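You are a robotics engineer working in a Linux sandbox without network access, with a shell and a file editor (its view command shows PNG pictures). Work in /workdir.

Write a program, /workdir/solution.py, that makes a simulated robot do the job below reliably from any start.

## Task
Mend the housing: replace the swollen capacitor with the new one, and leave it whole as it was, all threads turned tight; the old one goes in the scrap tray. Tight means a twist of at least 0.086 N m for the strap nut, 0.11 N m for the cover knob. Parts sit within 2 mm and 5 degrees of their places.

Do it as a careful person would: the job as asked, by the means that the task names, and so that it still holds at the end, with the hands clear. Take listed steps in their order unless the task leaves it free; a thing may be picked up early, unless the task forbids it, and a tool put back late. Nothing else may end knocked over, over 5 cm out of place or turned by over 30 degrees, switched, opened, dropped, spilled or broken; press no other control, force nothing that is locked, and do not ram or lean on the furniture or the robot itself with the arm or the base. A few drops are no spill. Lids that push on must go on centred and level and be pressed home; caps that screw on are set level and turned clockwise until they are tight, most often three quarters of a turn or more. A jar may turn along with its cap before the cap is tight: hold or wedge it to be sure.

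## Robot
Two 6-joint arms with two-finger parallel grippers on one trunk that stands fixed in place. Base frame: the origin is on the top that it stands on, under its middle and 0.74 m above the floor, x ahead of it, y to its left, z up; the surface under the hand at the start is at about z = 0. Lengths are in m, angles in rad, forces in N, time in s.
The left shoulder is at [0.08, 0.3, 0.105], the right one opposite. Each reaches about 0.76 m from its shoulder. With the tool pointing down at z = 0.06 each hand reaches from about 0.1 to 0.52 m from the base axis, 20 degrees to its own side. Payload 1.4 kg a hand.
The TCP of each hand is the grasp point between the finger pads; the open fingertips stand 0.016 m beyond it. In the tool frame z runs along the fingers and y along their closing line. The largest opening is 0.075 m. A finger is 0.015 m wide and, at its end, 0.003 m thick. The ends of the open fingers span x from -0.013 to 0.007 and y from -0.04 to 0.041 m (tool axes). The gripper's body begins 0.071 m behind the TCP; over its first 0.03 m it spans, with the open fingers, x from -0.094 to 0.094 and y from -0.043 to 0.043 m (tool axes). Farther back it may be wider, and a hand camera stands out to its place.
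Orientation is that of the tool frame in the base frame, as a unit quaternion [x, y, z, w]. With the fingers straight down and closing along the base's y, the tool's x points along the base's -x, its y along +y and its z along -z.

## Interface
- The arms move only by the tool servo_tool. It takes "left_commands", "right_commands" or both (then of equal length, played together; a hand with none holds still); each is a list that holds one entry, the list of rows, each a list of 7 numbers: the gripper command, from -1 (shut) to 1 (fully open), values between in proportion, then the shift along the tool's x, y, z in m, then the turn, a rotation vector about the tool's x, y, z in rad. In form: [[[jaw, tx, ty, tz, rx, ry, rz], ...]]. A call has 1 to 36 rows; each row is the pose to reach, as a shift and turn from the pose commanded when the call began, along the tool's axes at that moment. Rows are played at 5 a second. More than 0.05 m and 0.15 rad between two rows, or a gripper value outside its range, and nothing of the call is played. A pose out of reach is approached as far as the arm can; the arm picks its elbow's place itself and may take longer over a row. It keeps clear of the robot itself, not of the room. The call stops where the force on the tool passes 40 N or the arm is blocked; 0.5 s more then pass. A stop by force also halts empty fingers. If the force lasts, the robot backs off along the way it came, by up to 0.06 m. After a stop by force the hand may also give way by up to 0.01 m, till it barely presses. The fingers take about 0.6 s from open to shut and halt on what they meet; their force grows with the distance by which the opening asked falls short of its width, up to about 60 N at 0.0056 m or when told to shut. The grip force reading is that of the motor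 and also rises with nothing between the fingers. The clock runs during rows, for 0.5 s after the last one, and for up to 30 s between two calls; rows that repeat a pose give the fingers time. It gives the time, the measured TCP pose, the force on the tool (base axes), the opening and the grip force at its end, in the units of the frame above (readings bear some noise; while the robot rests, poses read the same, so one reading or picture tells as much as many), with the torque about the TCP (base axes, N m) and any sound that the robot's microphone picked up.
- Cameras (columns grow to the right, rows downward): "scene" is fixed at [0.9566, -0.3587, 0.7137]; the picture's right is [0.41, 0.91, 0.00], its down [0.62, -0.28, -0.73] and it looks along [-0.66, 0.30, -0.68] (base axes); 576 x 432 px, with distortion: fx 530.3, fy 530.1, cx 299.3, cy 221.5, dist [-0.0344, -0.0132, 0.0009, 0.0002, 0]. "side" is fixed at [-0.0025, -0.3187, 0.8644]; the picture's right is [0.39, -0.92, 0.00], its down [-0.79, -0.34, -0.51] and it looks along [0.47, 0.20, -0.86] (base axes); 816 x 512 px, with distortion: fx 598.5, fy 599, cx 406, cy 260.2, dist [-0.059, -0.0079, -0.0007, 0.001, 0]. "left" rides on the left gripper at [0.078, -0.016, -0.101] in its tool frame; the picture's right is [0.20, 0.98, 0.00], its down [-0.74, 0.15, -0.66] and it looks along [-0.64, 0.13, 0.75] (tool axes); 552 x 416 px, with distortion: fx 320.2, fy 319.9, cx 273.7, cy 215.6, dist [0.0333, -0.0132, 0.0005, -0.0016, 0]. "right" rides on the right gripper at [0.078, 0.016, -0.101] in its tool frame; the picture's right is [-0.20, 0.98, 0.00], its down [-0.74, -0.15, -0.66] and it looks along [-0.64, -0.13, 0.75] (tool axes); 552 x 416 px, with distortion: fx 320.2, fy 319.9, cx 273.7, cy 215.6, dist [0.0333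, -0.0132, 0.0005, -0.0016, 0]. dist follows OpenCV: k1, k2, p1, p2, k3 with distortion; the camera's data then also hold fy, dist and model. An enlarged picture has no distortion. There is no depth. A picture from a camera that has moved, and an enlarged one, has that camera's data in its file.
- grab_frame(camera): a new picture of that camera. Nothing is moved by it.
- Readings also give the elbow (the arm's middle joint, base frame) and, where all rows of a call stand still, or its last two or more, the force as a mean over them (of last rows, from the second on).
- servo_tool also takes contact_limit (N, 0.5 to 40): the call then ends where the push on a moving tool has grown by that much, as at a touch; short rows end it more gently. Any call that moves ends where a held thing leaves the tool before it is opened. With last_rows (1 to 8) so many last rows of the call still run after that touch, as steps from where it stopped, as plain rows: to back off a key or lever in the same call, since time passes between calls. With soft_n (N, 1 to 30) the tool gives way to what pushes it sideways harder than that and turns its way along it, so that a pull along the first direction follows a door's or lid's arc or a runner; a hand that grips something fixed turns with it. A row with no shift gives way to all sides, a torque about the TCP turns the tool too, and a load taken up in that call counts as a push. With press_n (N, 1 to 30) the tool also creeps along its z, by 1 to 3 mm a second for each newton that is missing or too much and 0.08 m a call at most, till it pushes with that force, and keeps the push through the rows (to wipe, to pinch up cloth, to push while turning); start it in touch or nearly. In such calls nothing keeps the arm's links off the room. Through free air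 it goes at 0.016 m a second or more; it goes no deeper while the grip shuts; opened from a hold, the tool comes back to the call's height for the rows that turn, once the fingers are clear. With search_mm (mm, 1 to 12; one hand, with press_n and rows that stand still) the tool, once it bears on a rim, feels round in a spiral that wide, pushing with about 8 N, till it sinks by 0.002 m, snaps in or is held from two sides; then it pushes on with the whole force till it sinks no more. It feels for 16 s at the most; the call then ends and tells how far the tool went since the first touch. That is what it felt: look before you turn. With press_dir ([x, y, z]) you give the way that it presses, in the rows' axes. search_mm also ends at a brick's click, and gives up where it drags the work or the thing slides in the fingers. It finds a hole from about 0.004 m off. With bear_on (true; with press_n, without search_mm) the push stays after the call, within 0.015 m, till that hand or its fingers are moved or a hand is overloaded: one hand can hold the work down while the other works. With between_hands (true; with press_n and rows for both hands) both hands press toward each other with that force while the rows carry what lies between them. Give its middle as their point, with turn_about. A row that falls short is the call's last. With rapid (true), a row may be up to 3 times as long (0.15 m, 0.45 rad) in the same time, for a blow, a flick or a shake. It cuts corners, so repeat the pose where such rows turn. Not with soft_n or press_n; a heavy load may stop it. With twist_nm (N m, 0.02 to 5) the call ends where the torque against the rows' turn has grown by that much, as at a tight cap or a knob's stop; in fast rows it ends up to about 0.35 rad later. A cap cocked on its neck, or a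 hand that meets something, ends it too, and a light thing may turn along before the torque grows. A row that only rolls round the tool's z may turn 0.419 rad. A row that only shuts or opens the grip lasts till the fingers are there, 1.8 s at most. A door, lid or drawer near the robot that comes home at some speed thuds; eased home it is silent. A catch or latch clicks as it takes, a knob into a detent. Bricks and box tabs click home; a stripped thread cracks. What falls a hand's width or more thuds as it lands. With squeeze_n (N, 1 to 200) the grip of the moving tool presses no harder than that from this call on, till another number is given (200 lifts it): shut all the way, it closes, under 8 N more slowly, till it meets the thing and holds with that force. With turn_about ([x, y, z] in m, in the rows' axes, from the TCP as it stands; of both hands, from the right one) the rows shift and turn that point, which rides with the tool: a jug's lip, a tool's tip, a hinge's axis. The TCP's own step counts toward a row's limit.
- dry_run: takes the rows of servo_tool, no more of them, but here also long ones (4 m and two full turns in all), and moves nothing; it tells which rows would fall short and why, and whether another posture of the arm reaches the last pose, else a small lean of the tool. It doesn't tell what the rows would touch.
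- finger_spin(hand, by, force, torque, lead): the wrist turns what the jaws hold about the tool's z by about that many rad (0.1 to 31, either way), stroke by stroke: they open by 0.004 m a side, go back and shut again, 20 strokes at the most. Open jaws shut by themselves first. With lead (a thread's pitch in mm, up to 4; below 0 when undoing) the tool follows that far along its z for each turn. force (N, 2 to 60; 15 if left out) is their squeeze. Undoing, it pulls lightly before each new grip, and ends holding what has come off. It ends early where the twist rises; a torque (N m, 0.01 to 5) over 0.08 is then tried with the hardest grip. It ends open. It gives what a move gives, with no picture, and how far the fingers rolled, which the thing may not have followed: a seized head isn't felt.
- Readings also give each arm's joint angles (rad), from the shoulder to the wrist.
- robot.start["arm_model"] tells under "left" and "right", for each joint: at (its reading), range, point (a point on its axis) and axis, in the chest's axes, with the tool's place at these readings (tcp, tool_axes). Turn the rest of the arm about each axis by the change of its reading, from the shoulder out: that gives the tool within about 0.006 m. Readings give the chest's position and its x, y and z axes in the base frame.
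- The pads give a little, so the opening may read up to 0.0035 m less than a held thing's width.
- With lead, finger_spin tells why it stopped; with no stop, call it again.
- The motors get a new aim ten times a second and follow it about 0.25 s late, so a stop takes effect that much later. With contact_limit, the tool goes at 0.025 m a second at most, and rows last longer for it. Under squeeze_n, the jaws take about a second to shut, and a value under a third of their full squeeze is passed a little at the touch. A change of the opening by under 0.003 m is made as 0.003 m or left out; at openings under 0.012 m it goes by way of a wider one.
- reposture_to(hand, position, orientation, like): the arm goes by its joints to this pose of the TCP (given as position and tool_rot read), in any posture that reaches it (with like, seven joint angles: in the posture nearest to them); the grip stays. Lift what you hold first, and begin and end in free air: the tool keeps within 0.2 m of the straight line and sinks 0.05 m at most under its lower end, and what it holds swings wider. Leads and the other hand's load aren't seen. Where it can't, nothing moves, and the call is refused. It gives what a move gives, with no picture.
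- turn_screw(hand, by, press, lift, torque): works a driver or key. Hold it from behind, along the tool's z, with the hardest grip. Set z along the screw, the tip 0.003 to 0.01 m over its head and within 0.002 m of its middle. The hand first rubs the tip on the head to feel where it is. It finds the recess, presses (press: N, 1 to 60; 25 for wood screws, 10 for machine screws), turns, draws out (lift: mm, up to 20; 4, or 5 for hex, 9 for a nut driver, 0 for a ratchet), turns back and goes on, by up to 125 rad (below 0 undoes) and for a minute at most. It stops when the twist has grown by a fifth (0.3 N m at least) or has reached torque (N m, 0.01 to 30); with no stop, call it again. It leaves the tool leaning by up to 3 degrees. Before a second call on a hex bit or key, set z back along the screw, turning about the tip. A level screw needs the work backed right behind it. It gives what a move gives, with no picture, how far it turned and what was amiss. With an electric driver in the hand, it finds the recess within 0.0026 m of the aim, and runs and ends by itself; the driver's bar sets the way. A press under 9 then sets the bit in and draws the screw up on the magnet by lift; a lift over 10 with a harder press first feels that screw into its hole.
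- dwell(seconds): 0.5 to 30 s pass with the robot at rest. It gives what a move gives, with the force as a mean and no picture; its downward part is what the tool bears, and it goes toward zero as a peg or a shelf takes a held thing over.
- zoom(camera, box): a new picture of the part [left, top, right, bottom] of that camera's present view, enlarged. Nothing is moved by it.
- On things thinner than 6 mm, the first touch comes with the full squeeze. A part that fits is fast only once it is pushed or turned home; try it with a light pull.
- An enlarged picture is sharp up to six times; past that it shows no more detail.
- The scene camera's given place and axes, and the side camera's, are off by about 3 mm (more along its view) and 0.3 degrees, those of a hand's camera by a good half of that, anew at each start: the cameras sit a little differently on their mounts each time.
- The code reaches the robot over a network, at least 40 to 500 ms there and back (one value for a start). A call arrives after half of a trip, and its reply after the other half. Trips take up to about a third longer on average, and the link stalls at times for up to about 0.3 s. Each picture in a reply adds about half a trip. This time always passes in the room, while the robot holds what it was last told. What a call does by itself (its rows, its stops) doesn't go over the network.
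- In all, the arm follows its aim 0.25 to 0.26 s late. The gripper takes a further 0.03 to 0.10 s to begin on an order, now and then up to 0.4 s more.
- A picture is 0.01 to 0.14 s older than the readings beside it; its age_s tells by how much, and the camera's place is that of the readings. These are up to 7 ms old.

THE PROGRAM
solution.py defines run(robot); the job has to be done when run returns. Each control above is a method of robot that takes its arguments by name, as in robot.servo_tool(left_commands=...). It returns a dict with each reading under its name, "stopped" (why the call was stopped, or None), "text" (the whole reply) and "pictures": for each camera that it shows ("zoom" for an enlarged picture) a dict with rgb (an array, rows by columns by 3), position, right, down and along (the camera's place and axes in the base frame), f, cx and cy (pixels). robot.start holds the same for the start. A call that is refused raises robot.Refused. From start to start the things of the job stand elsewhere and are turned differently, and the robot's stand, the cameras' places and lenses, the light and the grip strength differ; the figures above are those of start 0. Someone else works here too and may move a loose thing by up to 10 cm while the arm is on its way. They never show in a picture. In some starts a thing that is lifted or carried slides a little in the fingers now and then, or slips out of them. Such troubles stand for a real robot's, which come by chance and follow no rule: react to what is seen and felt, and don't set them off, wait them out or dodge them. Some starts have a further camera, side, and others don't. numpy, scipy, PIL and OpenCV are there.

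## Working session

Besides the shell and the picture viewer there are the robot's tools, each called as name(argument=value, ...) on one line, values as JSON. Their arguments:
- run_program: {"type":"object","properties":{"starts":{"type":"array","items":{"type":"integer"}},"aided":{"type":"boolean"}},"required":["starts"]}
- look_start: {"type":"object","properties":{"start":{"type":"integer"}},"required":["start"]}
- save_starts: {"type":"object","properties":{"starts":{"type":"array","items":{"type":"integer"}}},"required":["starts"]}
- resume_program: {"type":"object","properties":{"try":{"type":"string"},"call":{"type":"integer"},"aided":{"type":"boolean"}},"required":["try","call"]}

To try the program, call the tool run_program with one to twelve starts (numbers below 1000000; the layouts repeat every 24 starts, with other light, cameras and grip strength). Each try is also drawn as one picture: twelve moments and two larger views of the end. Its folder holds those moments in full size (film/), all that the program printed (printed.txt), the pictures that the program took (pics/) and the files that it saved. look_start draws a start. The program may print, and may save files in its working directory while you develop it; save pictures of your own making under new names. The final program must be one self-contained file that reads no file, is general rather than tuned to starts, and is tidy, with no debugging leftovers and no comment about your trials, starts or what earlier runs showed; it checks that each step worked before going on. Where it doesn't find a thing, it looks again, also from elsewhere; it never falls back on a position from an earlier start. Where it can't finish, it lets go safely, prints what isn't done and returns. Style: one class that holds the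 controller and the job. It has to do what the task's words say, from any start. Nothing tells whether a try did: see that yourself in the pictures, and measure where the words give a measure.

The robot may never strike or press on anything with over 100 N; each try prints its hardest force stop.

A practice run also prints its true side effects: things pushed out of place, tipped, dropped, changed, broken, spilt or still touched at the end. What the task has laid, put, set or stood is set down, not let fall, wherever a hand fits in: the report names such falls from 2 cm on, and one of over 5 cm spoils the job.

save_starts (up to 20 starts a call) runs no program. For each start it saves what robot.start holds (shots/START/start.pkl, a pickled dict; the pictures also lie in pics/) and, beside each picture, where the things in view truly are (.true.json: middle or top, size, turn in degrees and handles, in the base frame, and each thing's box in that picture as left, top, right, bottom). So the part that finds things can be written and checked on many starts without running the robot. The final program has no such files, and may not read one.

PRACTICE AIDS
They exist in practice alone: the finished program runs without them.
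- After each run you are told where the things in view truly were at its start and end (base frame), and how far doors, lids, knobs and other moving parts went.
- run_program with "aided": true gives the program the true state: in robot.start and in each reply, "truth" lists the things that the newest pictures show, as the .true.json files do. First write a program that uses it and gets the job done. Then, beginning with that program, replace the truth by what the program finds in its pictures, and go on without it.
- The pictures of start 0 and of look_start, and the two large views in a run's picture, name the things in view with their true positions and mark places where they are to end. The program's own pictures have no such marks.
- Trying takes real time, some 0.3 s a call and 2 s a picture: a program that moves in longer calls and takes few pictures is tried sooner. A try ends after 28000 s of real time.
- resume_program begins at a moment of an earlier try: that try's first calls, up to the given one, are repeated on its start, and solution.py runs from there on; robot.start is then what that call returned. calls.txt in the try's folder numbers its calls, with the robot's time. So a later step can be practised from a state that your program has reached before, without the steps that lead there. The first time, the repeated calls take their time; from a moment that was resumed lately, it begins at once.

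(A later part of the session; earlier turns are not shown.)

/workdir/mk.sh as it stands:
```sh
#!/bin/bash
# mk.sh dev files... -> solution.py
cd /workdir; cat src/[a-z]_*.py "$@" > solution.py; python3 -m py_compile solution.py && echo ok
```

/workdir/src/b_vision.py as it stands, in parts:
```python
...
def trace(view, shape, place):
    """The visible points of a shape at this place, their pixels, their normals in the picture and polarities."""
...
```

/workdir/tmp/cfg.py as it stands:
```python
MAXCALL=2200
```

```bash
cd /workdir; cat src/a_geom.py src/e_control.py
```

```text
"""Replace the swollen capacitor in the switch housing and close the housing again."""
from contextlib import suppress
from functools import cache
from itertools import islice, product, tee
from types import SimpleNamespace

import cv2
import numpy as np
from scipy.sparse.csgraph import dijkstra
from scipy.spatial.transform import Rotation

MM = 1e-3
DEG = np.pi / 180
EX, EY, EZ = np.eye(3)
TIP = 0.012 * EZ  # the point between the ends of the fingers, in the tool frame
CENTRE = np.zeros(3)
JOINTS = [0, 1, 3, 4, 5, 6]  # the readings that belong to real joints


# ------------------------------------------------------------------ geometry

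def rot(vector):
    return cv2.Rodrigues(np.asarray(vector, float))[0]


def rotvec(matrix):
    return Rotation.from_matrix(matrix[:3, :3]).as_rotvec()


def pose(position=(0, 0, 0), rotation=np.eye(3)):
    matrix = np.eye(4)
    matrix[:3, :3] = rotation
    matrix[:3, 3] = position
    return matrix


def inverse(matrix):
    return pose(-matrix[:3, :3].T @ matrix[:3, 3], matrix[:3, :3].T)


def carry(matrix, points):
    return np.asarray(points, float) @ matrix[:3, :3].T + matrix[:3, 3]


def shifted(matrix, shift):
    return pose(matrix[:3, 3] + shift, matrix[:3, :3])


def nudged(matrix, step):
    """The pose shifted by step[:3] and turned about its own origin by step[3:], in base axes."""
    return pose(matrix[:3, 3] + step[:3], rot(step[3:]) @ matrix[:3, :3])


def difference(goal, start):
    """The step that nudges start into goal."""
    return np.r_[goal[:3, 3] - start[:3, 3], rotvec(goal[:3, :3] @ start[:3, :3].T)]


def unit(vectors):
    vectors = np.asarray(vectors, float)
    return vectors / np.maximum(np.linalg.norm(vectors, axis=-1, keepdims=True), 1e-12)


def heading(vector):
    return np.arctan2(vector[1], vector[0])


def level(angle):
    return np.array([np.cos(angle), np.sin(angle), 0.0])


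def wrap(angle, period=2 * np.pi):
    return (angle + period / 2) % period - period / 2


def upright(position, yaw=0.0):
    return pose(position, rot(EZ * yaw))


def flattened(place):
    """The place set upright on the table."""
    return upright(place[:3, 3] * (1, 1, 0), heading(place[:3, 0]))


def unwound(turn, before):
    """The rotation vector for the same turn that follows on from the one before."""
    return min((turn, turn - 2 * np.pi * unit(turn)), key=lambda option: np.linalg.norm(option - before))


def jaw_for(opening):
    return -1.0 if opening is None else float(np.clip(opening / 0.0375 - 1, -1, 1))


def tool_down(position, yaw, lean=0.0, toward=None):
    """A tool pose whose camera faces yaw, with the fingers leaning from the vertical toward a heading."""
    axis = level((yaw if toward is None else toward) - np.pi / 2)
    return pose(position, rot(axis * lean) @ rot(EZ * yaw) @ np.diag([-1.0, 1.0, -1.0]))


def tip_at(point, yaw, lean=0.0):
    """The tool pose that has this point between the ends of the fingers."""
    return tool_down(point, yaw, lean) @ pose(-TIP)


def facing(tool):
    """The yaw of a tool pose."""
    return heading(tool[:3, 1]) - np.pi / 2


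def raising(direction):
    """The least rotation that makes this direction point up."""
    axis = np.cross(direction, EZ)
    size = np.linalg.norm(axis)
    return rot((axis / size if size > 1e-6 else EX) * np.arctan2(size, direction[2]))


def about(point, angle):
    """A turn round the upright line through a point."""
    return upright(point, angle) @ pose(-np.asarray(point))


def corners(low, high):
    return np.array([[x, y, z] for x in (low[0], high[0]) for y in (low[1], high[1]) for z in (low[2], high[2])], float)


def chain(arm, q):
    """The tool pose, and a point on each joint axis and its direction, at joint angles q."""
    turn, shift, points, axes = np.eye(3), np.zeros(3), [], []
    for point, axis, angle in zip(arm.points, arm.axes, q - arm.at):
        points.append(turn @ point + shift)
        axes.append(turn @ axis)
        turn = turn @ rot(axis * angle)
        shift = points[-1] - turn @ point
    return pose(shift, turn) @ arm.tool, np.array(points), np.array(axes)


def jacobian(tip, points, axes):
    return np.vstack([np.cross(axes, tip - points).T, axes.T])


def solve_joints(arm, goal, q, margin=0.03):
    """Joint angles near q that put the tool at goal, or None."""
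    weight = np.array([1, 1, 1, 0.2, 0.2, 0.2])
    before = np.inf
    for count in range(40):
        tool, points, axes = chain(arm, q)
        error = difference(goal, tool) * weight
        size = np.linalg.norm(error)
        if size < 0.02 * MM:
            return q
        if count > 6 and size > 0.97 * before:
            break
        before = size
        rates = jacobian(tool[:3, 3], points, axes) * weight[:, None]
        step = np.linalg.solve(rates.T @ rates + 1e-5 * np.eye(6), rates.T @ error)
        q = np.clip(q + step / max(1, 2 * np.abs(step).max()), arm.low + margin, arm.high - margin)
    return None


def gravity_torques(tool, points, axes):
    """Roughly what the arm's own weight asks of each joint."""
    centres = np.vstack([points[0], (points[1:5] + points[2:6]) / 2, points[5] + 0.03 * tool[:3, 2]])
    weights = -9.81 * np.array([0, 1.2, 0.9, 0.4, 0.35, 0.6])[:, None] * EZ
    return np.array([axes[j] @ np.cross(centres[j:] - points[j], weights[j:]).sum(0) for j in range(6)])



# ------------------------------------------------------------------ the job

class Unfinished(Exception):
    """The job cannot go on."""


class Mishap(Exception):
    """A step went wrong and may be tried again."""


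# What the readings miss, and where the housing stands: the joints' offsets, ripple and play, the shift and tilt of the arm's
# foot, the shift of the hand off its roll axis, the turn of its camera about the fingertips, and the housing's x, y and yaw.
BEND, FOOT, HAND, CAMERA, SITE = slice(0, 19), slice(19, 24), slice(24, 27), slice(27, 30), slice(30, 33)
FIX_DOUBT = np.r_[np.r_[1.2, 1.2, 1.2, 2, 2, 3, [0.25] * 12, 0.05] * DEG, [5 * MM] * 3, [0.7 * DEG] * 2,
                  MM, MM, 0.3 * MM, [0.2 * DEG] * 3, 4 * MM, 4 * MM, 0.05]
FLEX = np.array([0, 0.05, 0.12, 0.33, 1.1, 0]) * DEG  # how far each joint gives for each N m
PLAY = np.array([-0.12, 0, 0, 0, 0, 0]) * DEG  # how far each joint stays behind its motor
SLACK = np.array([3.5, 6.5, 9, 5.5, 2, 4]) * 1e-3  # how far each joint trails its command
STRETCHED = 0.9  # the angle of the elbow under which the arm is slow to settle
ROLLS = np.array([0, 0.5, -0.5, 1, -1, 1.3, -1.3, 1.55, -1.55, 1.8, -1.8])  # yaws of the hand from the outward direction
WIDE = 0.075
FAR = 0.68  # the distance from the arm's base beyond which the fingers do not get well round a thing
HOVER = 0.024  # the height over a part of the housing at which the hand arrives and leaves
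# Steps round a seat that has been missed, in ever other directions and slowly widening.
PROBES = [(1 + count / 12) * level(2.4 * count) for count in range(13)]


class Job:
    def __init__(self, robot):
        self.robot = robot
        self.reading = robot.start
        self.arms = {side: self.read_arm(side) for side in ("left", "right")}
        self.arm = self.arms["right"]
        self.things = {}
        self.held = None
        self.sightings = []
        self.reserved = {}
        self.barred = []  # postures in which taking or leaving a thing has just failed
        self.sounds = ""
        self.cells = lattice((0.15, 0), 0.7, 0.005)
        self.bare, self.beyond = np.zeros((2, len(self.cells)), bool)
        self.yaw_known = False
        self.leeway = 0.033  # how far the board may still be moved

    # -------------------------------------------------------------- readings

    def read_arm(self, side):
        start = self.robot.start
        model = start["arm_model"][side]
        chest = pose(start["chest position"], np.array(start["chest axes"], float).T)
        limits = np.array(model["range"])[JOINTS]
        tool = pose(model["tcp"], Rotation.from_matrix(np.array(model["tool_axes"]).T).as_matrix())
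        arm = SimpleNamespace(side=side, at=np.array(model["at"])[JOINTS], low=limits[:, 0], high=limits[:, 1],
                              points=carry(chest, np.array(model["point"])[JOINTS]), tool=chest @ tool,
                              axes=unit(np.array(model["axis"])[JOINTS]) @ chest[:3, :3].T, lens=make_view(start["pictures"][side]),
                              lens_shift=np.zeros(3), jaw=1.0, sense=0.0, lead=np.zeros(6), guess=0 * FIX_DOUBT, fix=0 * FIX_DOUBT)
        arm.mount = inverse(self.read_pose(arm)) @ arm.lens.pose
        arm.skin = hand_skin(arm.mount)
        return arm

    def receive(self, reading):
        self.reading = reading
        self.sounds += str(reading.get("heard", ""))

    def value(self, name, arm=None):
        return np.asarray(self.reading[f"{(arm or self.arm).side}_{name}"], float)

    def joints(self, arm=None):
        return self.value("joint angles", arm)[JOINTS]

    def gap(self):
        return float(self.value("finger_gap"))

    def read_pose(self, arm=None):
        arm = arm or self.arm
        return pose(self.value("position", arm), chain(arm, self.joints(arm))[0][:3, :3])

    def fine_joints(self):
        """The joint readings, refined by the finer reading of the hand's position."""
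        q = self.joints()
        tool, points, axes = chain(self.arm, q)
        return q + np.linalg.pinv(jacobian(tool[:3, 3], points, axes)[:3], 0.05) @ (self.value("position") - tool[:3, 3])

    def bending(self, q, sense):
        """How the corrections of the joints act on their angles."""
        return np.c_[np.eye(6), np.diag(np.sin(2 * q)), np.diag(np.cos(2 * q)), np.eye(6)[0] * sense]

    def true_arm(self, q, sense=None):
        """The arm's model with the corrections that hold near this posture."""
        arm, sense = self.arm, self.arm.sense if sense is None else sense
        error = FLEX * gravity_torques(*chain(arm, q)) + PLAY * sense + self.bending(q, sense) @ arm.fix[BEND]
        foot = nudged(pose(arm.points[0]), np.r_[arm.fix[FOOT], 0]) @ pose(-arm.points[0])
        return SimpleNamespace(at=arm.at - error, points=carry(foot, arm.points), axes=arm.axes @ foot[:3, :3].T,
                               tool=foot @ arm.tool @ pose(arm.fix[HAND]), low=arm.low, high=arm.high)

    def true_chain(self, q, sense=None):
        return chain(self.true_arm(q, sense), q)

    def true_pose(self, q, read, sense):
        return self.true_chain(q, sense)[0] @ inverse(chain(self.arm, q)[0]) @ read

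    def tool(self):
        """Where the hand truly is, as far as is known."""
        return self.true_pose(self.joints(), self.read_pose(), self.arm.sense)

    def camera_mount(self):
        return pose(TIP, rot(self.arm.fix[CAMERA])) @ pose(self.arm.lens_shift - TIP) @ self.arm.mount

    def housing(self):
        x, y, yaw = self.arm.fix[SITE]
        return upright((x, y, 0), yaw)

    def outward(self, point):
        return heading(point - self.arm.points[0])

    def hand_yaw(self):
        tool = self.tool()
        out = self.outward(tool[:3, 3])
        return out + wrap(facing(tool) - out)

    def reach(self, points, arm=None):
        """How far points lie from the arm's base, seen from above."""
        return np.linalg.norm((points - (arm or self.arm).points[0])[..., :2], axis=-1)

    def joints_for(self, goal, near=None, margin=0.04):
        """The joint readings at which the hand truly is at goal, or None."""
        arm, q = self.arm, near
        if near is None:
            out, q = self.outward(goal[:3, 3]), arm.at.copy()
            q[0] += arm.axes[0, 2] * wrap(out - self.outward(arm.tool[:3, 3]))
            q[5] += np.sign(arm.axes[5, 2]) * wrap(facing(goal) - out)
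            if not arm.low[5] - 0.5 < q[5] < arm.high[5] + 0.5:
                return None
        for _ in range(2):
            q = solve_joints(self.true_arm(q), goal, q, margin)
            if q is None:
                break
        return q

    # -------------------------------------------------------------- learning the arm's errors

    def note(self, view, place, information, flat=False):
        """Take a sighting of the housing, or of something flat on the table, into the arm's corrections."""
        turn = np.kron(np.eye(2), view.pose[:3, :3])
        self.sightings.append(SimpleNamespace(q=view.q, sense=view.sense, read=view.read, flat=flat,
                                              seen=inverse(view.pose) @ place, information=turn.T @ information @ turn))
        self.calibrate(view.q)
        self.place_view(view)
        return view.pose @ self.sightings[-1].seen

    def calibrate(self, near):
        """Fit the corrections to all sightings, trusting most the recent ones from postures like this one."""
        arm = self.arm
        for _ in range(3):
            normal = np.diag(1 / FIX_DOUBT ** 2)
            target = normal @ (arm.guess - arm.fix)
            for age, sighting in enumerate(self.sightings[::-1]):
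                tool, points, axes = self.true_chain(sighting.q, sighting.sense)
                tool = tool @ inverse(chain(arm, sighting.q)[0]) @ sighting.read
                camera = tool @ self.camera_mount()
                place = camera @ sighting.seen
                by_joints = jacobian(place[:3, 3], points, axes)
                by_turn = jacobian(place[:3, 3], carry(tool, TIP), tool[:3, :3].T)
                by_tilt = jacobian(place[:3, 3], points[:1], np.eye(3)[:2])
                rates = np.c_[by_joints @ self.bending(sighting.q, sighting.sense), np.eye(6)[:, :3], by_tilt,
                              np.eye(6)[:, :3] @ tool[:3, :3], by_turn, -np.eye(6)[:, [0, 1, 5]] * (not sighting.flat)]
                turn = np.kron(np.eye(2), camera[:3, :3])
                spread = np.linalg.inv(turn @ sighting.information @ turn.T + 1e-3 * np.eye(6))
                slack = (0.01 + min(0.09, 0.3 * np.abs(sighting.q - near).max() + 0.02 * age)) * DEG
                doubt = [1, 1, 0.7 * MM, 0.5 * DEG, 0.5 * DEG, 10] if sighting.flat else [0.1 * MM] * 3 + [0.1 * DEG] * 3
                weight = np.linalg.inv(spread + by_joints @ by_joints.T * slack ** 2 + np.diag(doubt) ** 2)
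                error = difference(flattened(place) if sighting.flat else self.housing(), place)
                sighting.misfit = error @ weight @ error
                weight /= 1 + sighting.misfit / 60
                normal += rates.T @ weight @ rates
                target += rates.T @ weight @ error
            arm.fix += np.linalg.solve(normal, target)

    def move_housing(self, place):
        """Take it that the housing now stands at this place, and keep what its sightings have taught."""
        place = flattened(place)
        change = inverse(self.housing()) @ place
        for sighting in self.sightings:
            if not sighting.flat:
                sighting.seen = sighting.seen @ change
        step = np.r_[place[:2, 3], heading(place[:3, 0])] - self.arm.fix[SITE]
        self.arm.guess[SITE] += step
        self.arm.fix[SITE] += step

    # -------------------------------------------------------------- moving

    def command(self, rows, bound=False, **options):
        """Play rows, and keep track of how far each joint's command leads the joint; bound: something holds the hand."""
        arm, before = self.arm, self.fine_joints()
        aim = chain(arm, before + arm.lead)[0] @ pose(rows[-1][1:4], rot(rows[-1][4:]))
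        self.receive(self.robot.servo_tool(**{f"{arm.side}_commands": [rows]}, **options))
        stopped = self.reading["stopped"]
        aimed = None if stopped else solve_joints(arm, aim, self.joints(), -0.1)
        if not stopped and (aimed is None or aimed[2] < STRETCHED or not bound and (np.abs(aimed - self.joints()) > SLACK + 0.02).any()):
            self.come_to_rest()
        elif stopped and self.held:
            self.receive(self.robot.dwell(seconds=1.5))
        after = self.fine_joints()
        arm.sense = float(np.clip(arm.sense + (after[0] - before[0]) / 0.003, -1, 1))
        arm.lead = np.zeros(6) if aimed is None else aimed - after
        if not bound:
            arm.lead = np.clip(arm.lead, -SLACK, SLACK)
        if self.held and self.gap() < 0.75 * min(self.held.width, self.held.kind.size.min()):
            name = self.held.name
            self.lose(self.held)
            raise Mishap(f"the {name} slipped out of the fingers")
        if stopped and "twist_nm" not in options:
            raise Mishap(f"a move was cut short: {stopped}")
        return stopped

    def come_to_rest(self):
        for _ in range(6):
            before = self.value("position")
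            self.receive(self.robot.dwell(seconds=0.5))
            if np.linalg.norm(self.value("position") - before) < 0.8 * MM:
                break

    def play(self, path, jaw=None, **options):
        """Move through these joint readings, taking up the joints' slack, after setting the jaw if that is given."""
        arm, rows, stopped = self.arm, [], None
        last, lead, poses = self.fine_joints(), np.clip(arm.lead, -SLACK, SLACK), []
        for q in path:
            lead, last = np.clip(lead + 1.5 * (q - last), -SLACK, SLACK), q
            poses.append(chain(arm, np.clip(q + lead, arm.low, arm.high))[0])
        if jaw is not None:
            arm.jaw, rows = jaw, [[jaw, 0, 0, 0, 0, 0, 0]]
        while (poses or rows) and not stopped:
            origin, last, turn = inverse(chain(arm, self.fine_joints() + arm.lead)[0]), np.eye(4), np.zeros(3)
            while poses:
                step = difference(origin @ poses[0], last)
                count = int(max(np.linalg.norm(step[:3]) / 0.048, np.linalg.norm(step[3:]) / (0.44 if "rapid" in options else 0.148))) + 1
                if len(rows) + count > 36:
                    break
                for k in range(count):
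                    row = nudged(last, step * (k + 1) / count)
                    turn = unwound(rotvec(row), turn)
                    rows.append([arm.jaw, *row[:3, 3].tolist(), *turn.tolist()])
                last = origin @ poses.pop(0)
            stopped, rows = self.command(rows, **options), []
        return stopped

    def straight(self, goal, pace=0.03, start=None, near=None, margin=0.005):
        """Joint readings along a straight line to goal, or None where the arm cannot follow it."""
        start, near = (self.tool(), self.joints()) if start is None else (start, near)
        step = difference(goal, start)
        count = int(max(np.linalg.norm(step[:3]) / pace, np.linalg.norm(step[3:]) / min(0.13, 20 * pace))) + 1
        path = []
        for k in range(count):
            near = self.joints_for(nudged(start, step * (k + 1) / count), near, margin)
            if near is None:
                return None
            path.append(near)
        return path

    def slide(self, goal, pace=0.02, **options):
        path = self.straight(goal, pace)
        if path is None:
            raise Mishap("a place is out of the arm's reach")
        return self.play(path, **options)

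    def follow(self, poses, **options):
        """Move through poses that lie close together."""
        q, path = self.joints(), []
        for goal in poses:
            q = self.joints_for(goal, q, 0.005)
            if q is None:
                raise Mishap("a place is out of the arm's reach")
            path.append(q)
        return self.play(path, **options)

    def draw_back(self, shift):
        """Move the hand as much of this shift as the arm can, or else straight up."""
        shifts = (share * way for way in (shift, np.linalg.norm(shift) * EZ) for share in (1, 0.8, 0.6, 0.3))
        self.play(next(filter(None, (self.straight(shifted(self.tool(), way), 0.01) for way in shifts)), []))

    def rise(self, height):
        self.draw_back(height * EZ)

    def off(self, goal, below=0.0):
        """How far the fingertips are from where this pose has them, or from up to this much below that."""
        error = carry(self.tool(), TIP) - carry(goal, TIP)
        return np.linalg.norm(error - np.clip(error[2], -below, 0) * EZ)

    def settle(self, goal, tolerance=0.5 * MM, tries=3):
        """Creep to goal until the hand rests within tolerance of it."""
        for _ in range(tries):
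            error = difference(goal, self.tool())
            if np.linalg.norm(error[:3]) + 0.03 * np.linalg.norm(error[3:]) < tolerance:
                break
            self.slide(goal, 0.01)

    def sweep(self, q0, q1):
        """Joint readings in even steps from one posture to another."""
        fine = [chain(self.arm, q0 + (q1 - q0) * share)[0] for share in np.linspace(0, 1, 9)]
        steps = np.array([difference(b, a) for a, b in zip(fine, fine[1:])])
        length = max(np.linalg.norm(steps[:, :3], axis=1).max() / 0.04, np.linalg.norm(steps[:, 3:], axis=1).max() / 0.13)
        count = int(max(8 * length, np.abs(q1 - q0).max() / 0.16)) + 1
        return [q0 + (q1 - q0) * (k + 1) / count for k in range(count)]

    def set_jaw(self, opening=None, **options):
        """Open the fingers to this width, or shut them."""
        self.play([], jaw_for(opening), **options)
```

```bash
cd /workdir; echo "MAXCALL=1700; DROP=dict(nut=.15,knob=.2,strap=.2,new=.08,old=.25,cover=.3,lift=.5,seat=.3,most=3)" > tmp/cfg.py; ./mk.sh dev/mix.py tmp/cfg.py
```

```text
ok
```

run_program(starts=[229,230,231,232,233,234,235,236,237,238,239,240], aided=true)

```text
start 229: the program ran to its end; ended at 1240 s after 669 calls; force stops 0; side effects: none; picture: runs/070_start229/film.png
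truly, at the start (base frame, m): brown switch housing middle [0.308, 0.154, 0.049], turned -159.0 degrees; housing cover middle [0.308, 0.154, 0.052], turned -159.0 degrees; new capacitor middle [0.195, 0.159, 0.016], turned -117.0 degrees; cover knob middle [0.308, 0.154, 0.097], turned -159.0 degrees; scrap top [0.693, 0.075, 0.004], turned 180.0 degrees; switch housing leaflet middle [0.392, -0.115, 0.133], turned 174.0 degrees; spares board middle [0.121, 0.087, 0.01], turned 178.0 degrees; scrap tray middle [0.693, 0.075, 0.015], turned 180.0 degrees
truly, at the end (base frame, m): brown switch housing middle [0.307, 0.154, 0.049], turned -159.0 degrees; capacitor strap middle [0.295, 0.184, 0.062], turned -159.0 degrees; housing cover middle [0.307, 0.155, 0.052], turned -158.0 degrees; new capacitor middle [0.296, 0.183, 0.037], turned 21.0 degrees; strap nut middle [0.325, 0.194, 0.064], turned -168.0 degrees; cover knob middle [0.307, 0.154, 0.097], turned 58.0 degrees; swollen capacitor middle [0.697, 0.076, 0.014], turned -109.0 degrees; scrap top [0.693, 0.075, 0.004], turned 180.0 degrees; switch housing leaflet middle [0.392, -0.115, 0.133], turned 174.0 degrees; spares board middle [0.121, 0.087, 0.01], turned 178.0 degrees
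Trying again: the knob slipped out of the fingers.
Trying again: the strap slipped out of the fingers.
Trying again: the cover slipped out of the fingers.
The capacitor is replaced and the housing is closed and tight.

start 230: the program ran to its end; ended at 1300 s after 660 calls; force stops 1, the hardest at 40 N; side effects: none; picture: runs/070_start230/film.png
truly, at the start (base frame, m): brown switch housing middle [0.375, 0.12, 0.049], turned -108.0 degrees; housing cover middle [0.375, 0.12, 0.052], turned -108.0 degrees; new capacitor middle [0.113, -0.002, 0.014], turned -173.0 degrees; cover knob middle [0.375, 0.12, 0.097], turned -108.0 degrees; scrap top [0.663, 0.097, 0.004], turned -159.0 degrees; switch housing leaflet middle [0.508, -0.113, 0.133], turned 178.0 degrees; scrap tray middle [0.663, 0.097, 0.015], turned -159.0 degrees; spares board middle [0.131, 0.077, 0.01], turned -175.0 degrees
truly, at the end (base frame, m): brown switch housing middle [0.374, 0.12, 0.049], turned -109.0 degrees; capacitor strap middle [0.344, 0.129, 0.062], turned -109.0 degrees; housing cover middle [0.287, 0.24, 0.036], turned -93.0 degrees; new capacitor middle [0.345, 0.129, 0.037], turned 72.0 degrees; strap nut middle [0.321, 0.125, 0.026], turned -124.0 degrees; strap nut middle [0.335, 0.1, 0.064], turned 67.0 degrees; cover knob middle [0.408, 0.226, 0.009], turned -62.0 degrees; swollen capacitor middle [0.674, 0.094, 0.014], turned -109.0 degrees; scrap top [0.663, 0.097, 0.004], turned -159.0 degrees; switch housing leaflet middle [0.508, -0.113, 0.133], turned 178.0 degrees; spares board middle [0.131, 0.077, 0.01], turned -175.0 degrees
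Trying again: the nut 1 slipped out of the fingers.
Trying again: the nut 1 slipped out of the fingers.
Trying again: the nut 1 lies otherwise than it seemed.
Trying again: the nut 1 lies where the hand cannot take it.
Trying again: the nut 1 is not where it was.
Trying again: a move was cut short: stopped in row 3 (left hand): the force on the tool passed its limit at 40 N (the readings are from after the stop); the commanded pose is now the measured one.
Trying again: the nut 1 lies otherwise than it seemed.
Trying again: the nut 1 lies where the hand cannot take it.
Trying again: the nut 1 is not where it was.
Trying again: the fingers missed the nut 1.
Trying again: the nut 1 lies otherwise than it seemed.
Trying again: the fingers missed the nut 1.
Trying again: the nut 1 lies otherwise than it seemed.
Stopped: the nut 1 lies otherwise than it seemed. Not done: fit the nut 1; fit the cover; fit the knob; clear the hands.

start 231: the program ran to its end; ended at 1499 s after 876 calls; force stops 0; side effects: none; picture: runs/070_start231/film.png
truly, at the start (base frame, m): brown switch housing middle [0.354, 0.233, 0.049], turned 163.0 degrees; housing cover middle [0.354, 0.233, 0.052], turned 163.0 degrees; new capacitor middle [0.186, 0.133, 0.021], turned -84.0 degrees; cover knob middle [0.354, 0.233, 0.097], turned 163.0 degrees; scrap top [0.648, 0.092, 0.004], turned 169.0 degrees; switch housing leaflet middle [0.386, -0.114, 0.133], turned -179.0 degrees; scrap tray middle [0.648, 0.092, 0.015], turned 169.0 degrees; spares board middle [0.14, 0.086, 0.01], turned -180.0 degrees
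truly, at the end (base frame, m): brown switch housing middle [0.351, 0.233, 0.049], turned 165.0 degrees; capacitor strap middle [0.358, 0.263, 0.062], turned 165.0 degrees; housing cover middle [0.351, 0.233, 0.052], turned 162.0 degrees; new capacitor middle [0.36, 0.263, 0.037], turned 165.0 degrees; strap nut middle [0.389, 0.255, 0.064], turned 166.0 degrees; strap nut middle [0.329, 0.271, 0.064], turned -147.0 degrees; cover knob middle [0.351, 0.233, 0.097], turned -97.0 degrees; swollen capacitor middle [0.652, 0.088, 0.014], turned -104.0 degrees; scrap top [0.648, 0.092, 0.004], turned 169.0 degrees; switch housing leaflet middle [0.386, -0.114, 0.133], turned -179.0 degrees; spares board middle [0.14, 0.086, 0.01], turned -180.0 degrees; scrap tray middle [0.648, 0.092, 0.015], turned 169.0 degrees
Trying again: the cover slipped out of the fingers.
Trying again: the cover has dropped back onto its seat.
Trying again: the cover slipped out of the fingers.
Trying again: the cover has dropped back onto its seat.
Trying again: the cover slipped out of the fingers.
Trying again: the fingers missed the cover.
Trying again: the fingers missed the cover.
Trying again: the fingers missed the cover.
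Trying again: the cover has dropped back onto its seat.
Trying again: the housing is not where it was.
The capacitor is replaced and the housing is closed and tight.

start 232: the program ran to its end; ended at 1539 s after 795 calls; force stops 0; side effects: none; picture: runs/070_start232/film.png
truly, at the start (base frame, m): brown switch housing middle [0.376, -0.137, 0.049], turned -17.0 degrees; housing cover middle [0.376, -0.137, 0.052], turned -17.0 degrees; new capacitor middle [0.67, -0.077, 0.021], turned 40.0 degrees; cover knob middle [0.376, -0.137, 0.097], turned -17.0 degrees; scrap top [0.13, -0.075, 0.004], turned -9.0 degrees; switch housing leaflet middle [0.406, 0.135, 0.133], turned 8.0 degrees; scrap tray middle [0.13, -0.075, 0.015], turned -9.0 degrees; spares board middle [0.692, -0.102, 0.01], turned 36.0 degrees
truly, at the end (base frame, m): brown switch housing middle [0.376, -0.137, 0.049], turned -18.0 degrees; housing cover middle [0.376, -0.138, 0.052], turned -36.0 degrees; new capacitor middle [0.366, -0.167, 0.037], turned -18.0 degrees; cover knob middle [0.376, -0.137, 0.097], turned 4.0 degrees; swollen capacitor middle [0.125, -0.081, 0.023], turned -15.0 degrees; scrap top [0.13, -0.075, 0.004], turned -9.0 degrees; switch housing leaflet middle [0.406, 0.135, 0.133], turned 8.0 degrees; scrap tray middle [0.13, -0.075, 0.015], turned -9.0 degrees
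Trying again: the cover slipped out of the fingers.
Trying again: the cover has dropped back onto its seat.
Trying again: the cover slipped out of the fingers.
Trying again: the nut 1 slipped out of the fingers.
The capacitor is replaced and the housing is closed and tight.

start 233: the program ran to its end; ended at 1400 s after 701 calls; force stops 0; side effects: none; picture: runs/070_start233/film.png
truly, at the start (base frame, m): brown switch housing middle [0.378, -0.184, 0.049], turned 69.0 degrees; housing cover middle [0.378, -0.184, 0.052], turned 69.0 degrees; new capacitor middle [0.696, -0.151, 0.013], turned -2.0 degrees; cover knob middle [0.378, -0.184, 0.097], turned 69.0 degrees; scrap top [0.145, -0.111, 0.004], turned 4.0 degrees; switch housing leaflet middle [0.461, 0.14, 0.133], turned -11.0 degrees; scrap tray middle [0.145, -0.111, 0.015], turned 4.0 degrees; spares board middle [0.705, -0.075, 0.01], turned 0.0 degrees
truly, at the end (base frame, m): brown switch housing middle [0.378, -0.184, 0.049], turned 69.0 degrees; housing cover middle [0.378, -0.184, 0.052], turned 69.0 degrees; new capacitor middle [0.407, -0.194, 0.037], turned 69.0 degrees; cover knob middle [0.378, -0.184, 0.097], turned -164.0 degrees; swollen capacitor middle [0.142, -0.089, 0.014], turned 34.0 degrees; scrap top [0.145, -0.109, 0.004], turned 3.0 degrees; switch housing leaflet middle [0.461, 0.14, 0.133], turned -11.0 degrees; scrap tray middle [0.145, -0.109, 0.015], turned 3.0 degrees
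Trying again: the old capacitor slipped out of the fingers.
Trying again: the old capacitor slipped out of the fingers.
Trying again: the old capacitor is not where it was.
Trying again: the old capacitor slipped out of the fingers.
The capacitor is replaced and the housing is closed and tight.

start 234: the program ran to its end; ended at 1470 s after 645 calls; force stops 0; side effects: none; picture: runs/070_start234/film.png
truly, at the start (base frame, m): brown switch housing middle [0.365, -0.094, 0.049], turned -37.0 degrees; housing cover middle [0.365, -0.094, 0.052], turned -37.0 degrees; new capacitor middle [0.678, -0.113, 0.021], turned -176.0 degrees; cover knob middle [0.365, -0.094, 0.097], turned -37.0 degrees; scrap top [0.154, -0.111, 0.004], turned -13.0 degrees; switch housing leaflet middle [0.45, 0.132, 0.133], turned -4.0 degrees; spares board middle [0.616, -0.086, 0.01], turned 19.0 degrees; scrap tray middle [0.154, -0.111, 0.015], turned -13.0 degrees
truly, at the end (base frame, m): brown switch housing middle [0.365, -0.094, 0.049], turned -37.0 degrees; housing cover middle [0.365, -0.094, 0.052], turned -34.0 degrees; new capacitor middle [0.347, -0.119, 0.037], turned -37.0 degrees; cover knob middle [0.365, -0.094, 0.097], turned 71.0 degrees; swollen capacitor middle [0.153, -0.115, 0.023], turned -25.0 degrees; scrap top [0.154, -0.111, 0.004], turned -13.0 degrees; switch housing leaflet middle [0.45, 0.132, 0.133], turned -4.0 degrees; scrap tray middle [0.154, -0.111, 0.015], turned -13.0 degrees; spares board middle [0.616, -0.086, 0.01], turned 19.0 degrees
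Trying again: the nut 2 slipped out of the fingers.
Trying again: the strap slipped out of the fingers.
Trying again: the new capacitor slipped out of the fingers.
The capacitor is replaced and the housing is closed and tight.

start 235: the program ran to its end; ended at 1166 s after 591 calls; force stops 0; side effects: none; picture: runs/070_start235/film.png
truly, at the start (base frame, m): brown switch housing middle [0.405, -0.245, 0.049], turned 20.0 degrees; housing cover middle [0.405, -0.245, 0.052], turned 20.0 degrees; new capacitor middle [0.712, -0.16, 0.014], turned -166.0 degrees; cover knob middle [0.405, -0.245, 0.097], turned 20.0 degrees; scrap top [0.209, -0.091, 0.004], turned -27.0 degrees; switch housing leaflet middle [0.467, 0.148, 0.133], turned 13.0 degrees; scrap tray middle [0.209, -0.091, 0.015], turned -27.0 degrees; spares board middle [0.657, -0.094, 0.01], turned 16.0 degrees
truly, at the end (base frame, m): brown switch housing middle [0.405, -0.245, 0.049], turned 23.0 degrees; capacitor strap middle [0.445, -0.23, 0.023], turned 7.0 degrees; housing cover middle [0.359, -0.107, 0.036], turned -36.0 degrees; new capacitor middle [0.417, -0.273, 0.037], turned -158.0 degrees; strap nut middle [0.312, -0.296, 0.006], turned 70.0 degrees; strap nut middle [0.458, -0.146, 0.006], turned 118.0 degrees; cover knob middle [0.275, -0.267, 0.009], turned 82.0 degrees; swollen capacitor middle [0.206, -0.094, 0.023], turned -33.0 degrees; scrap top [0.209, -0.092, 0.004], turned -27.0 degrees; switch housing leaflet middle [0.467, 0.148, 0.133], turned 13.0 degrees; scrap tray middle [0.209, -0.092, 0.015], turned -27.0 degrees; spares board middle [0.657, -0.094, 0.01], turned 16.0 degrees
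Trying again: the cover slipped out of the fingers.
Trying again: the new capacitor is not where it was.
Trying again: the strap slipped out of the fingers.
Trying again: the strap lies where the hand cannot take it.
Trying again: the strap lies otherwise than it seemed.
Trying again: the strap lies otherwise than it seemed.
Trying again: the fingers missed the strap.
Trying again: the strap lies otherwise than it seemed.
Trying again: the strap lies otherwise than it seemed.
Trying again: the strap is not where it was.
Trying again: the strap is not where it was.
Trying again: the strap lies otherwise than it seemed.
Trying again: the strap lies otherwise than it seemed.
Trying again: the strap slipped out of the fingers.
Stopped: the strap slipped out of the fingers. Not done: fit the strap; fit the nut 2; fit the nut 1; fit the cover; fit the knob; clear the hands.

start 236: the program ran to its end; ended at 344 s after 190 calls; force stops 0; side effects: sw cover on the floor; picture: runs/070_start236/film.png
truly, at the start (base frame, m): brown switch housing middle [0.217, 0.06, 0.049], turned 150.0 degrees; housing cover middle [0.217, 0.06, 0.052], turned 150.0 degrees; new capacitor middle [-0.133, 0.098, 0.021], turned -120.0 degrees; cover knob middle [0.217, 0.06, 0.097], turned 150.0 degrees; scrap top [0.237, -0.227, 0.004], turned 152.0 degrees; scrap tray middle [0.237, -0.227, 0.015], turned 152.0 degrees
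truly, at the end (base frame, m): brown switch housing middle [0.217, 0.06, 0.049], turned 150.0 degrees; capacitor strap middle [0.233, 0.087, 0.062], turned 150.0 degrees; new capacitor middle [0.23, -0.043, 0.019], turned 104.0 degrees; strap nut middle [0.259, 0.072, 0.064], turned 150.0 degrees; strap nut middle [0.206, 0.103, 0.064], turned 150.0 degrees; cover knob middle [0.291, -0.034, 0.009], turned -149.0 degrees; swollen capacitor middle [0.233, 0.087, 0.037], turned 150.0 degrees; scrap top [0.237, -0.227, 0.004], turned 152.0 degrees; spares board middle [-0.106, 0.134, 0.01], turned 120.0 degrees; scrap tray middle [0.237, -0.227, 0.015], turned 152.0 degrees; switch housing leaflet middle [-0.179, -0.063, 0.133], turned 135.0 degrees
Trying again: the cover slipped out of the fingers.
Stopped: the cover cannot be found. Not done: take the cover off; take the nut 1 off; take the nut 2 off; take the strap off; put the old capacitor in the tray; fit the new capacitor; fit the strap; fit the nut 2; fit the nut 1; fit the cover; fit the knob; clear the hands.

start 237: the program ran to its end; ended at 1496 s after 885 calls; force stops 0; side effects: none; picture: runs/070_start237/film.png
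truly, at the start (base frame, m): brown switch housing middle [0.404, -0.184, 0.049], turned 3.0 degrees; housing cover middle [0.404, -0.184, 0.052], turned 3.0 degrees; new capacitor middle [0.709, -0.144, 0.01], turned -88.0 degrees; cover knob middle [0.404, -0.184, 0.097], turned 3.0 degrees; scrap top [0.194, -0.117, 0.004], turned -16.0 degrees; switch housing leaflet middle [0.442, 0.129, 0.133], turned 9.0 degrees; scrap tray middle [0.194, -0.117, 0.015], turned -16.0 degrees; spares board middle [0.611, -0.107, 0.01], turned 11.0 degrees
truly, at the end (base frame, m): brown switch housing middle [0.405, -0.184, 0.049], turned 3.0 degrees; capacitor strap middle [0.406, -0.216, 0.062], turned 3.0 degrees; housing cover middle [0.405, -0.184, 0.052], turned 0.0 degrees; new capacitor middle [0.406, -0.215, 0.037], turned 3.0 degrees; strap nut middle [0.375, -0.217, 0.064], turned -3.0 degrees; strap nut middle [0.437, -0.214, 0.064], turned 70.0 degrees; cover knob middle [0.405, -0.184, 0.097], turned 105.0 degrees; swollen capacitor middle [0.191, -0.12, 0.023], turned -37.0 degrees; scrap top [0.194, -0.117, 0.004], turned -16.0 degrees; switch housing leaflet middle [0.442, 0.129, 0.133], turned 9.0 degrees; scrap tray middle [0.194, -0.117, 0.015], turned -16.0 degrees; spares board middle [0.611, -0.107, 0.01], turned 11.0 degrees
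Trying again: the new capacitor slipped out of the fingers.
Trying again: the cover slipped out of the fingers.
Trying again: the cover has dropped back onto its seat.
Trying again: the nut 1 slipped out of the fingers.
Trying again: the nut 1 slipped out of the fingers.
Trying again: the fingers missed the nut 1.
Trying again: the fingers missed the nut 1.
Trying again: the fingers missed the nut 1.
Trying again: the fingers missed the nut 1.
The capacitor is replaced and the housing is closed and tight.

start 238: the program ran to its end; ended at 1097 s after 480 calls; force stops 0; side effects: none; picture: runs/070_start238/film.png
truly, at the start (base frame, m): brown switch housing middle [0.381, 0.227, 0.049], turned 176.0 degrees; housing cover middle [0.381, 0.227, 0.052], turned 176.0 degrees; new capacitor middle [0.149, 0.129, 0.021], turned 12.0 degrees; cover knob middle [0.381, 0.227, 0.097], turned 176.0 degrees; scrap top [0.619, 0.069, 0.004], turned 153.0 degrees; switch housing leaflet middle [0.466, -0.153, 0.133], turned -177.0 degrees; scrap tray middle [0.619, 0.069, 0.015], turned 153.0 degrees; spares board middle [0.162, 0.084, 0.01], turned -170.0 degrees; upper motor cover middle [0.625, -0.07, -0.181], turned 180.0 degrees
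truly, at the end (base frame, m): brown switch housing middle [0.381, 0.227, 0.049], turned 176.0 degrees; capacitor strap middle [0.406, 0.138, 0.007], turned -6.0 degrees; housing cover middle [0.232, 0.229, 0.036], turned -165.0 degrees; new capacitor middle [0.318, 0.077, 0.01], turned -47.0 degrees; strap nut middle [0.4, 0.114, 0.006], turned -163.0 degrees; strap nut middle [0.267, 0.096, 0.006], turned -157.0 degrees; cover knob middle [0.296, 0.15, 0.009], turned -166.0 degrees; swollen capacitor middle [0.383, 0.258, 0.037], turned 176.0 degrees; scrap top [0.619, 0.069, 0.004], turned 153.0 degrees; switch housing leaflet middle [0.466, -0.153, 0.133], turned -177.0 degrees; spares board middle [0.162, 0.084, 0.01], turned -170.0 degrees; scrap tray middle [0.619, 0.069, 0.015], turned 153.0 degrees; upper motor cover middle [0.625, -0.07, -0.181], turned 180.0 degrees
Trying again: the new capacitor slipped out of the fingers.
Trying again: the strap slipped out of the fingers.
Trying again: the strap lies otherwise than it seemed.
Trying again: the strap lies otherwise than it seemed.
Trying again: the strap lies where the hand cannot take it.
Trying again: the strap lies where the hand cannot take it.
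Trying again: the strap lies where the hand cannot take it.
Trying again: the strap lies where the hand cannot take it.
Trying again: the strap lies where the hand cannot take it.
Trying again: the strap lies otherwise than it seemed.
Trying again: the strap lies where the hand cannot take it.
Trying again: the strap lies otherwise than it seemed.
Trying again: the strap lies otherwise than it seemed.
Stopped: the strap lies otherwise than it seemed. Not done: take the strap off; put the old capacitor in the tray; fit the new capacitor; fit the strap; fit the nut 2; fit the nut 1; fit the cover; fit the knob; clear the hands.

start 239: the program ran to its end; ended at 1512 s after 908 calls; force stops 0; side effects: none; picture: runs/070_start239/film.png
truly, at the start (base frame, m): brown switch housing middle [0.347, -0.234, 0.049], turned -7.0 degrees; housing cover middle [0.347, -0.234, 0.052], turned -7.0 degrees; new capacitor middle [0.709, -0.121, 0.023], turned 47.0 degrees; cover knob middle [0.347, -0.234, 0.097], turned -7.0 degrees; scrap top [0.18, -0.122, 0.004], turned -5.0 degrees; switch housing leaflet middle [0.334, 0.139, 0.133], turned 8.0 degrees; scrap tray middle [0.18, -0.122, 0.015], turned -5.0 degrees; spares board middle [0.676, -0.11, 0.01], turned 26.0 degrees
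truly, at the end (base frame, m): brown switch housing middle [0.346, -0.234, 0.049], turned -8.0 degrees; capacitor strap middle [0.341, -0.265, 0.062], turned -8.0 degrees; housing cover middle [0.345, -0.234, 0.052], turned -4.0 degrees; strap nut middle [0.311, -0.261, 0.064], turned 88.0 degrees; strap nut middle [0.372, -0.269, 0.064], turned -95.0 degrees; cover knob middle [0.346, -0.234, 0.097], turned 145.0 degrees; swollen capacitor middle [0.177, -0.124, 0.023], turned -34.0 degrees; scrap top [0.18, -0.122, 0.004], turned -5.0 degrees; switch housing leaflet middle [0.334, 0.139, 0.133], turned 8.0 degrees; scrap tray middle [0.18, -0.122, 0.015], turned -5.0 degrees
Trying again: the cover slipped out of the fingers.
Trying again: the cover has dropped back onto its seat.
Trying again: the cover slipped out of the fingers.
Trying again: the cover slipped out of the fingers.
Trying again: the cover slipped out of the fingers.
Trying again: the new capacitor is not where it was.
Trying again: the nut 2 is not where it was.
The capacitor is replaced and the housing is closed and tight.

start 240: the program ran to its end; ended at 1074 s after 559 calls; force stops 0; side effects: sw cover on the floor; picture: runs/070_start240/film.png
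truly, at the start (base frame, m): brown switch housing middle [0.392, -0.092, 0.049], turned -34.0 degrees; housing cover middle [0.392, -0.092, 0.052], turned -34.0 degrees; new capacitor middle [0.641, -0.089, 0.021], turned -41.0 degrees; cover knob middle [0.392, -0.092, 0.097], turned -34.0 degrees; scrap top [0.198, -0.075, 0.004], turned 10.0 degrees; switch housing leaflet middle [0.487, 0.143, 0.133], turned -5.0 degrees; scrap tray middle [0.198, -0.075, 0.015], turned 10.0 degrees; spares board middle [0.686, -0.095, 0.01], turned 22.0 degrees
truly, at the end (base frame, m): brown switch housing middle [0.391, -0.093, 0.049], turned -35.0 degrees; capacitor strap middle [0.373, -0.119, 0.062], turned -35.0 degrees; housing cover middle [-0.927, 0.4, -0.678], turned -32.0 degrees; new capacitor middle [0.373, -0.118, 0.037], turned -34.0 degrees; strap nut middle [0.348, -0.101, 0.064], turned 36.0 degrees; strap nut middle [0.399, -0.136, 0.064], turned -4.0 degrees; cover knob middle [0.3, -0.032, 0.009], turned 6.0 degrees; swollen capacitor middle [0.191, -0.077, 0.023], turned -29.0 degrees; scrap top [0.192, -0.07, 0.004], turned 13.0 degrees; switch housing leaflet middle [0.487, 0.143, 0.133], turned -5.0 degrees; scrap tray middle [0.192, -0.07, 0.015], turned 13.0 degrees
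Trying again: the strap lies otherwise than it seemed.
Trying again: the strap lies otherwise than it seemed.
Trying again: the cover slipped out of the fingers.
Stopped: the cover cannot be found. Not done: fit the cover; fit the knob; clear the hands.
```

```bash
cd /workdir; python3 - <<'EOF'
import glob,re,collections
C=collections.Counter(); N=0; seen=set()
for r in sorted(glob.glob('runs/0[2-7]*_start*')):
    try: T=open(r+'/trace.txt').read()
    except: 
        try: T=open(r+'/printed.txt').read()
        except: continue
        for m in re.findall(r'the (.*) slipped',T): print(r[5:],m,'(plain)', 'OK' if 'is replaced' in T else 'FAIL')
        continue
    if 'STEP 0 ' not in T: continue
    L=T.split('\n'); forced='DROP' in T; N+=not forced
    for i,l in enumerate(L):
        if 'slipped' in l and not any('DROP' in x for x in L[max(0,i-5):i]) and not forced:
            print(r[5:],re.sub(r' slipped.*@','',l[l.find('the '):]).replace('>play','').replace('>command',''),'OK' if 'STEP 17' in T else 'FAIL')
print(N)
EOF
```

```text
032_start20 the new capacitor prepare>stand_up>set_down>approach FAIL
041_start123 the nut 2 take_off>park>set_down>approach FAIL
041_start123 the nut 2 put_on>start_thread>seat>travel>approach FAIL
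041_start123 the nut 2 put_on>start_thread>seat>travel>approach FAIL
041_start123 the nut 2 put_on>fetch>stand_up>set_down>approach FAIL
041_start125 the knob put_on>fetch>stand_up>set_down>approach OK
043_start129 new capacitor (plain) FAIL
043_start129 cover (plain) FAIL
046_start131 the nut 2 put_on>start_thread>seat>travel>approach OK
056_start20 the new capacitor prepare>stand_up>set_down>approach FAIL
056_start46 the new capacitor prepare>stand_up>pick>draw_back FAIL
056_start47 the new capacitor prepare>stand_up>pick>draw_back FAIL
057_start142 the knob take_off>park>set_down>slide OK
057_start142 the nut 2 take_off>park>set_down>slide OK
057_start147 the cover take_off>park>set_down>approach OK
058_start151 the new capacitor prepare>stand_up>set_down>approach OK
058_start151 the knob take_off>park>set_down>approach OK
061_start168 the cover put_on>fetch>pick>draw_back OK
064_start171 the new capacitor prepare>stand_up>pick>draw_back OK
064_start171 the new capacitor prepare>stand_up>set_down>approach OK
064_start171 the nut 1 put_on>fetch>pick>draw_back OK
064_start174 the nut 1 take_off>park>set_down>approach OK
064_start175 the nut 1 take_off>park>set_down>approach FAIL
069_start219 the knob put_on>start_thread>seat>travel>approach OK
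069_start226 the nut 2 take_off>park>set_down>approach OK
159
```

```bash
cd /workdir; sed -n '/DROP approach strap/,$p' runs/070_start238/trace.txt | grep -v "check_seat\|locate " | cut -c1-150 | head -48
```

```text
309 577  DROP approach strap [354.2 119.1  99.1]
311 580 !! Mishap the strap slipped out of the fingers @ take_off>park>set_down>approach>play>set_jaw>play>play>command>command
318 589   make_out None strap d[0. 0. 0.] r[0. 0. 0.] sup 0.87 n113 v48 err[-46.   3.   1.]
326 600   make_out None strap d[0. 0. 0.] r[0. 0. 0.] sup 0.68 n142 v51 err[-46.   3.   1.]
327 600   make_out None strap d[0. 0. 0.] r[0. 0. 0.] sup 0.88 n110 v52 err[-46.   3.   1.]
334 615   make_out None strap d[0. 0. 0.] r[0. 0. 0.] sup 0.87 n143 v55 err[-46.   3.   1.]
335 615   make_out None strap d[0. 0. 0.] r[0. 0. 0.] sup 0.90 n112 v56 err[-46.   3.   1.]
343 630   make_out None strap d[0. 0. 0.] r[0. 0. 0.] sup 0.82 n112 v59 err[-46.   3.   1.]
349 637   make_out -> 0.82 strap d[222.9 -21.2   6.4] r[-86.5 -66.3  34.6] sup 0.50 n143 v62 err[166. -39.  -2.] tilt 106/180
353 669   sight  strap d[ 87.1 -71.8 -12.5] r[ 76.8  92.5 -27.3] sup 0.94 n122 v63 err[266. -91.  -5.] tilt 15/0
353 669 !! Mishap the strap lies otherwise than it seemed @ take_off>stand_up>pick
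358 692   sight  strap d[15.6  3.4 11.2] r[-101.1 -138.3   12.8] sup 0.75 n147 v64 err[278. -86.  -7.] tilt 157/0
358 692 !! Mishap the strap lies otherwise than it seemed @ take_off>stand_up>pick
360 697 !! Mishap the strap lies where the hand cannot take it @ take_off>stand_up>first_grip
373 719   make_out -> 0.92 strap d[-26.8 102.5  13.7] r[-22.5  92.7  73.2] sup 0.92 n142 v68 err[244. -14.  14.] tilt 70/180
373 719 !! Mishap the strap lies where the hand cannot take it @ take_off>stand_up>first_grip
384 767   make_out None strap d[0. 0. 0.] r[0. 0. 0.] sup 0.56 n94 v71 err[244. -14.  14.] tilt 70/180
386 767   make_out -> 0.68 strap d[-75.   -2.  -16.9] r[-50.8 154.1 -23.9] sup 0.87 n60 v73 err[178. -13.  -5.] tilt 87/180
391 781   make_out -> 0.81 strap d[-83.4 -50.6 -18.1] r[-162.6  -60.     0.6] sup 0.53 n149 v76 err[164. -32.  -7.] tilt 105/0
391 781 !! Mishap the strap lies where the hand cannot take it @ take_off>stand_up>first_grip
403 833   make_out -> 0.71 strap d[54.4 58.1  1.6] r[157.3  58.2   2.5] sup 0.75 n141 v80 err[215.  -6.  -2.] tilt 68/180
405 833   make_out -> 0.68 strap d[41.4 50.5 13.6] r[  48.3 -137.8   24.4] sup 0.57 n140 v82 err[208.  -3.   5.] tilt 111/180
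410 848   make_out -> 0.74 strap d[-7.9 27.6 13. ] r[ -74.7 -160.6   -6.4] sup 0.73 n140 v85 err[162. -34.   8.] tilt 78/180
412 848   make_out -> 0.71 strap d[15.9 42.3 -1. ] r[151.9 -73.6  40. ] sup 0.64 n166 v87 err[174. -13.  -9.] tilt 102/180
412 848 !! Mishap the strap lies where the hand cannot take it @ take_off>stand_up>first_grip
422 897   make_out -> 0.83 strap d[ 84.8  18.2 -14.7] r[-10.8  -2.1 -92.5] sup 0.57 n140 v91 err[238. -19.  -5.] tilt 68/180
422 897 !! Mishap the strap lies where the hand cannot take it @ take_off>stand_up>first_grip
434 940   make_out -> 0.80 strap d[-20.5  -5.8  26.2] r[-122.8   63.7   15.6] sup 0.80 n143 v95 err[223. -13.  21.] tilt 71/180
435 940   make_out None strap d[0. 0. 0.] r[0. 0. 0.] sup 0.91 n59 v96 err[238. -19.  -5.] tilt 68/180
439 982   sight  strap d[34.4  1.1 -6.9] r[141.2 -67.9  -7.2] sup 0.75 n134 v97 err[252. -24.  12.] tilt 86/180
439 982 !! Mishap the strap lies otherwise than it seemed @ take_off>stand_up>pick
441 986 !! Mishap the strap lies where the hand cannot take it @ take_off>stand_up>first_grip
453 1036   make_out -> 0.87 strap d[-91.  -41.2 -13.3] r[157.3  55.1  15. ] sup 0.84 n140 v101 err[164. -32.  -3.] tilt 110/0
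461 1050   make_out None strap d[0. 0. 0.] r[0. 0. 0.] sup 0.57 n143 v104 err[252. -24.  12.] tilt 86/180
466 1057   make_out -> 0.74 strap d[-92.  -41.4 -19. ] r[163.4  56.4  14.2] sup 0.75 n142 v107 err[163. -32.  -8.] tilt 105/0
470 1080   sight  strap d[ 56.2 -31.1  -5.1] r[ 51.6 119.7  -0.3] sup 0.72 n135 v108 err[228. -67.   0.] tilt 20/0
470 1080 !! Mishap the strap lies otherwise than it seemed @ take_off>stand_up>pick
475 1088   sight  strap d[ 26.6 -48.5   7.6] r[ 19.3 -29.4  71.7] sup 0.68 n108 v109 err[ 253. -116.    8.] tilt 14/0
475 1088 !! Mishap the strap lies otherwise than it seemed @ take_off>stand_up>pick
480 1097 == END
```

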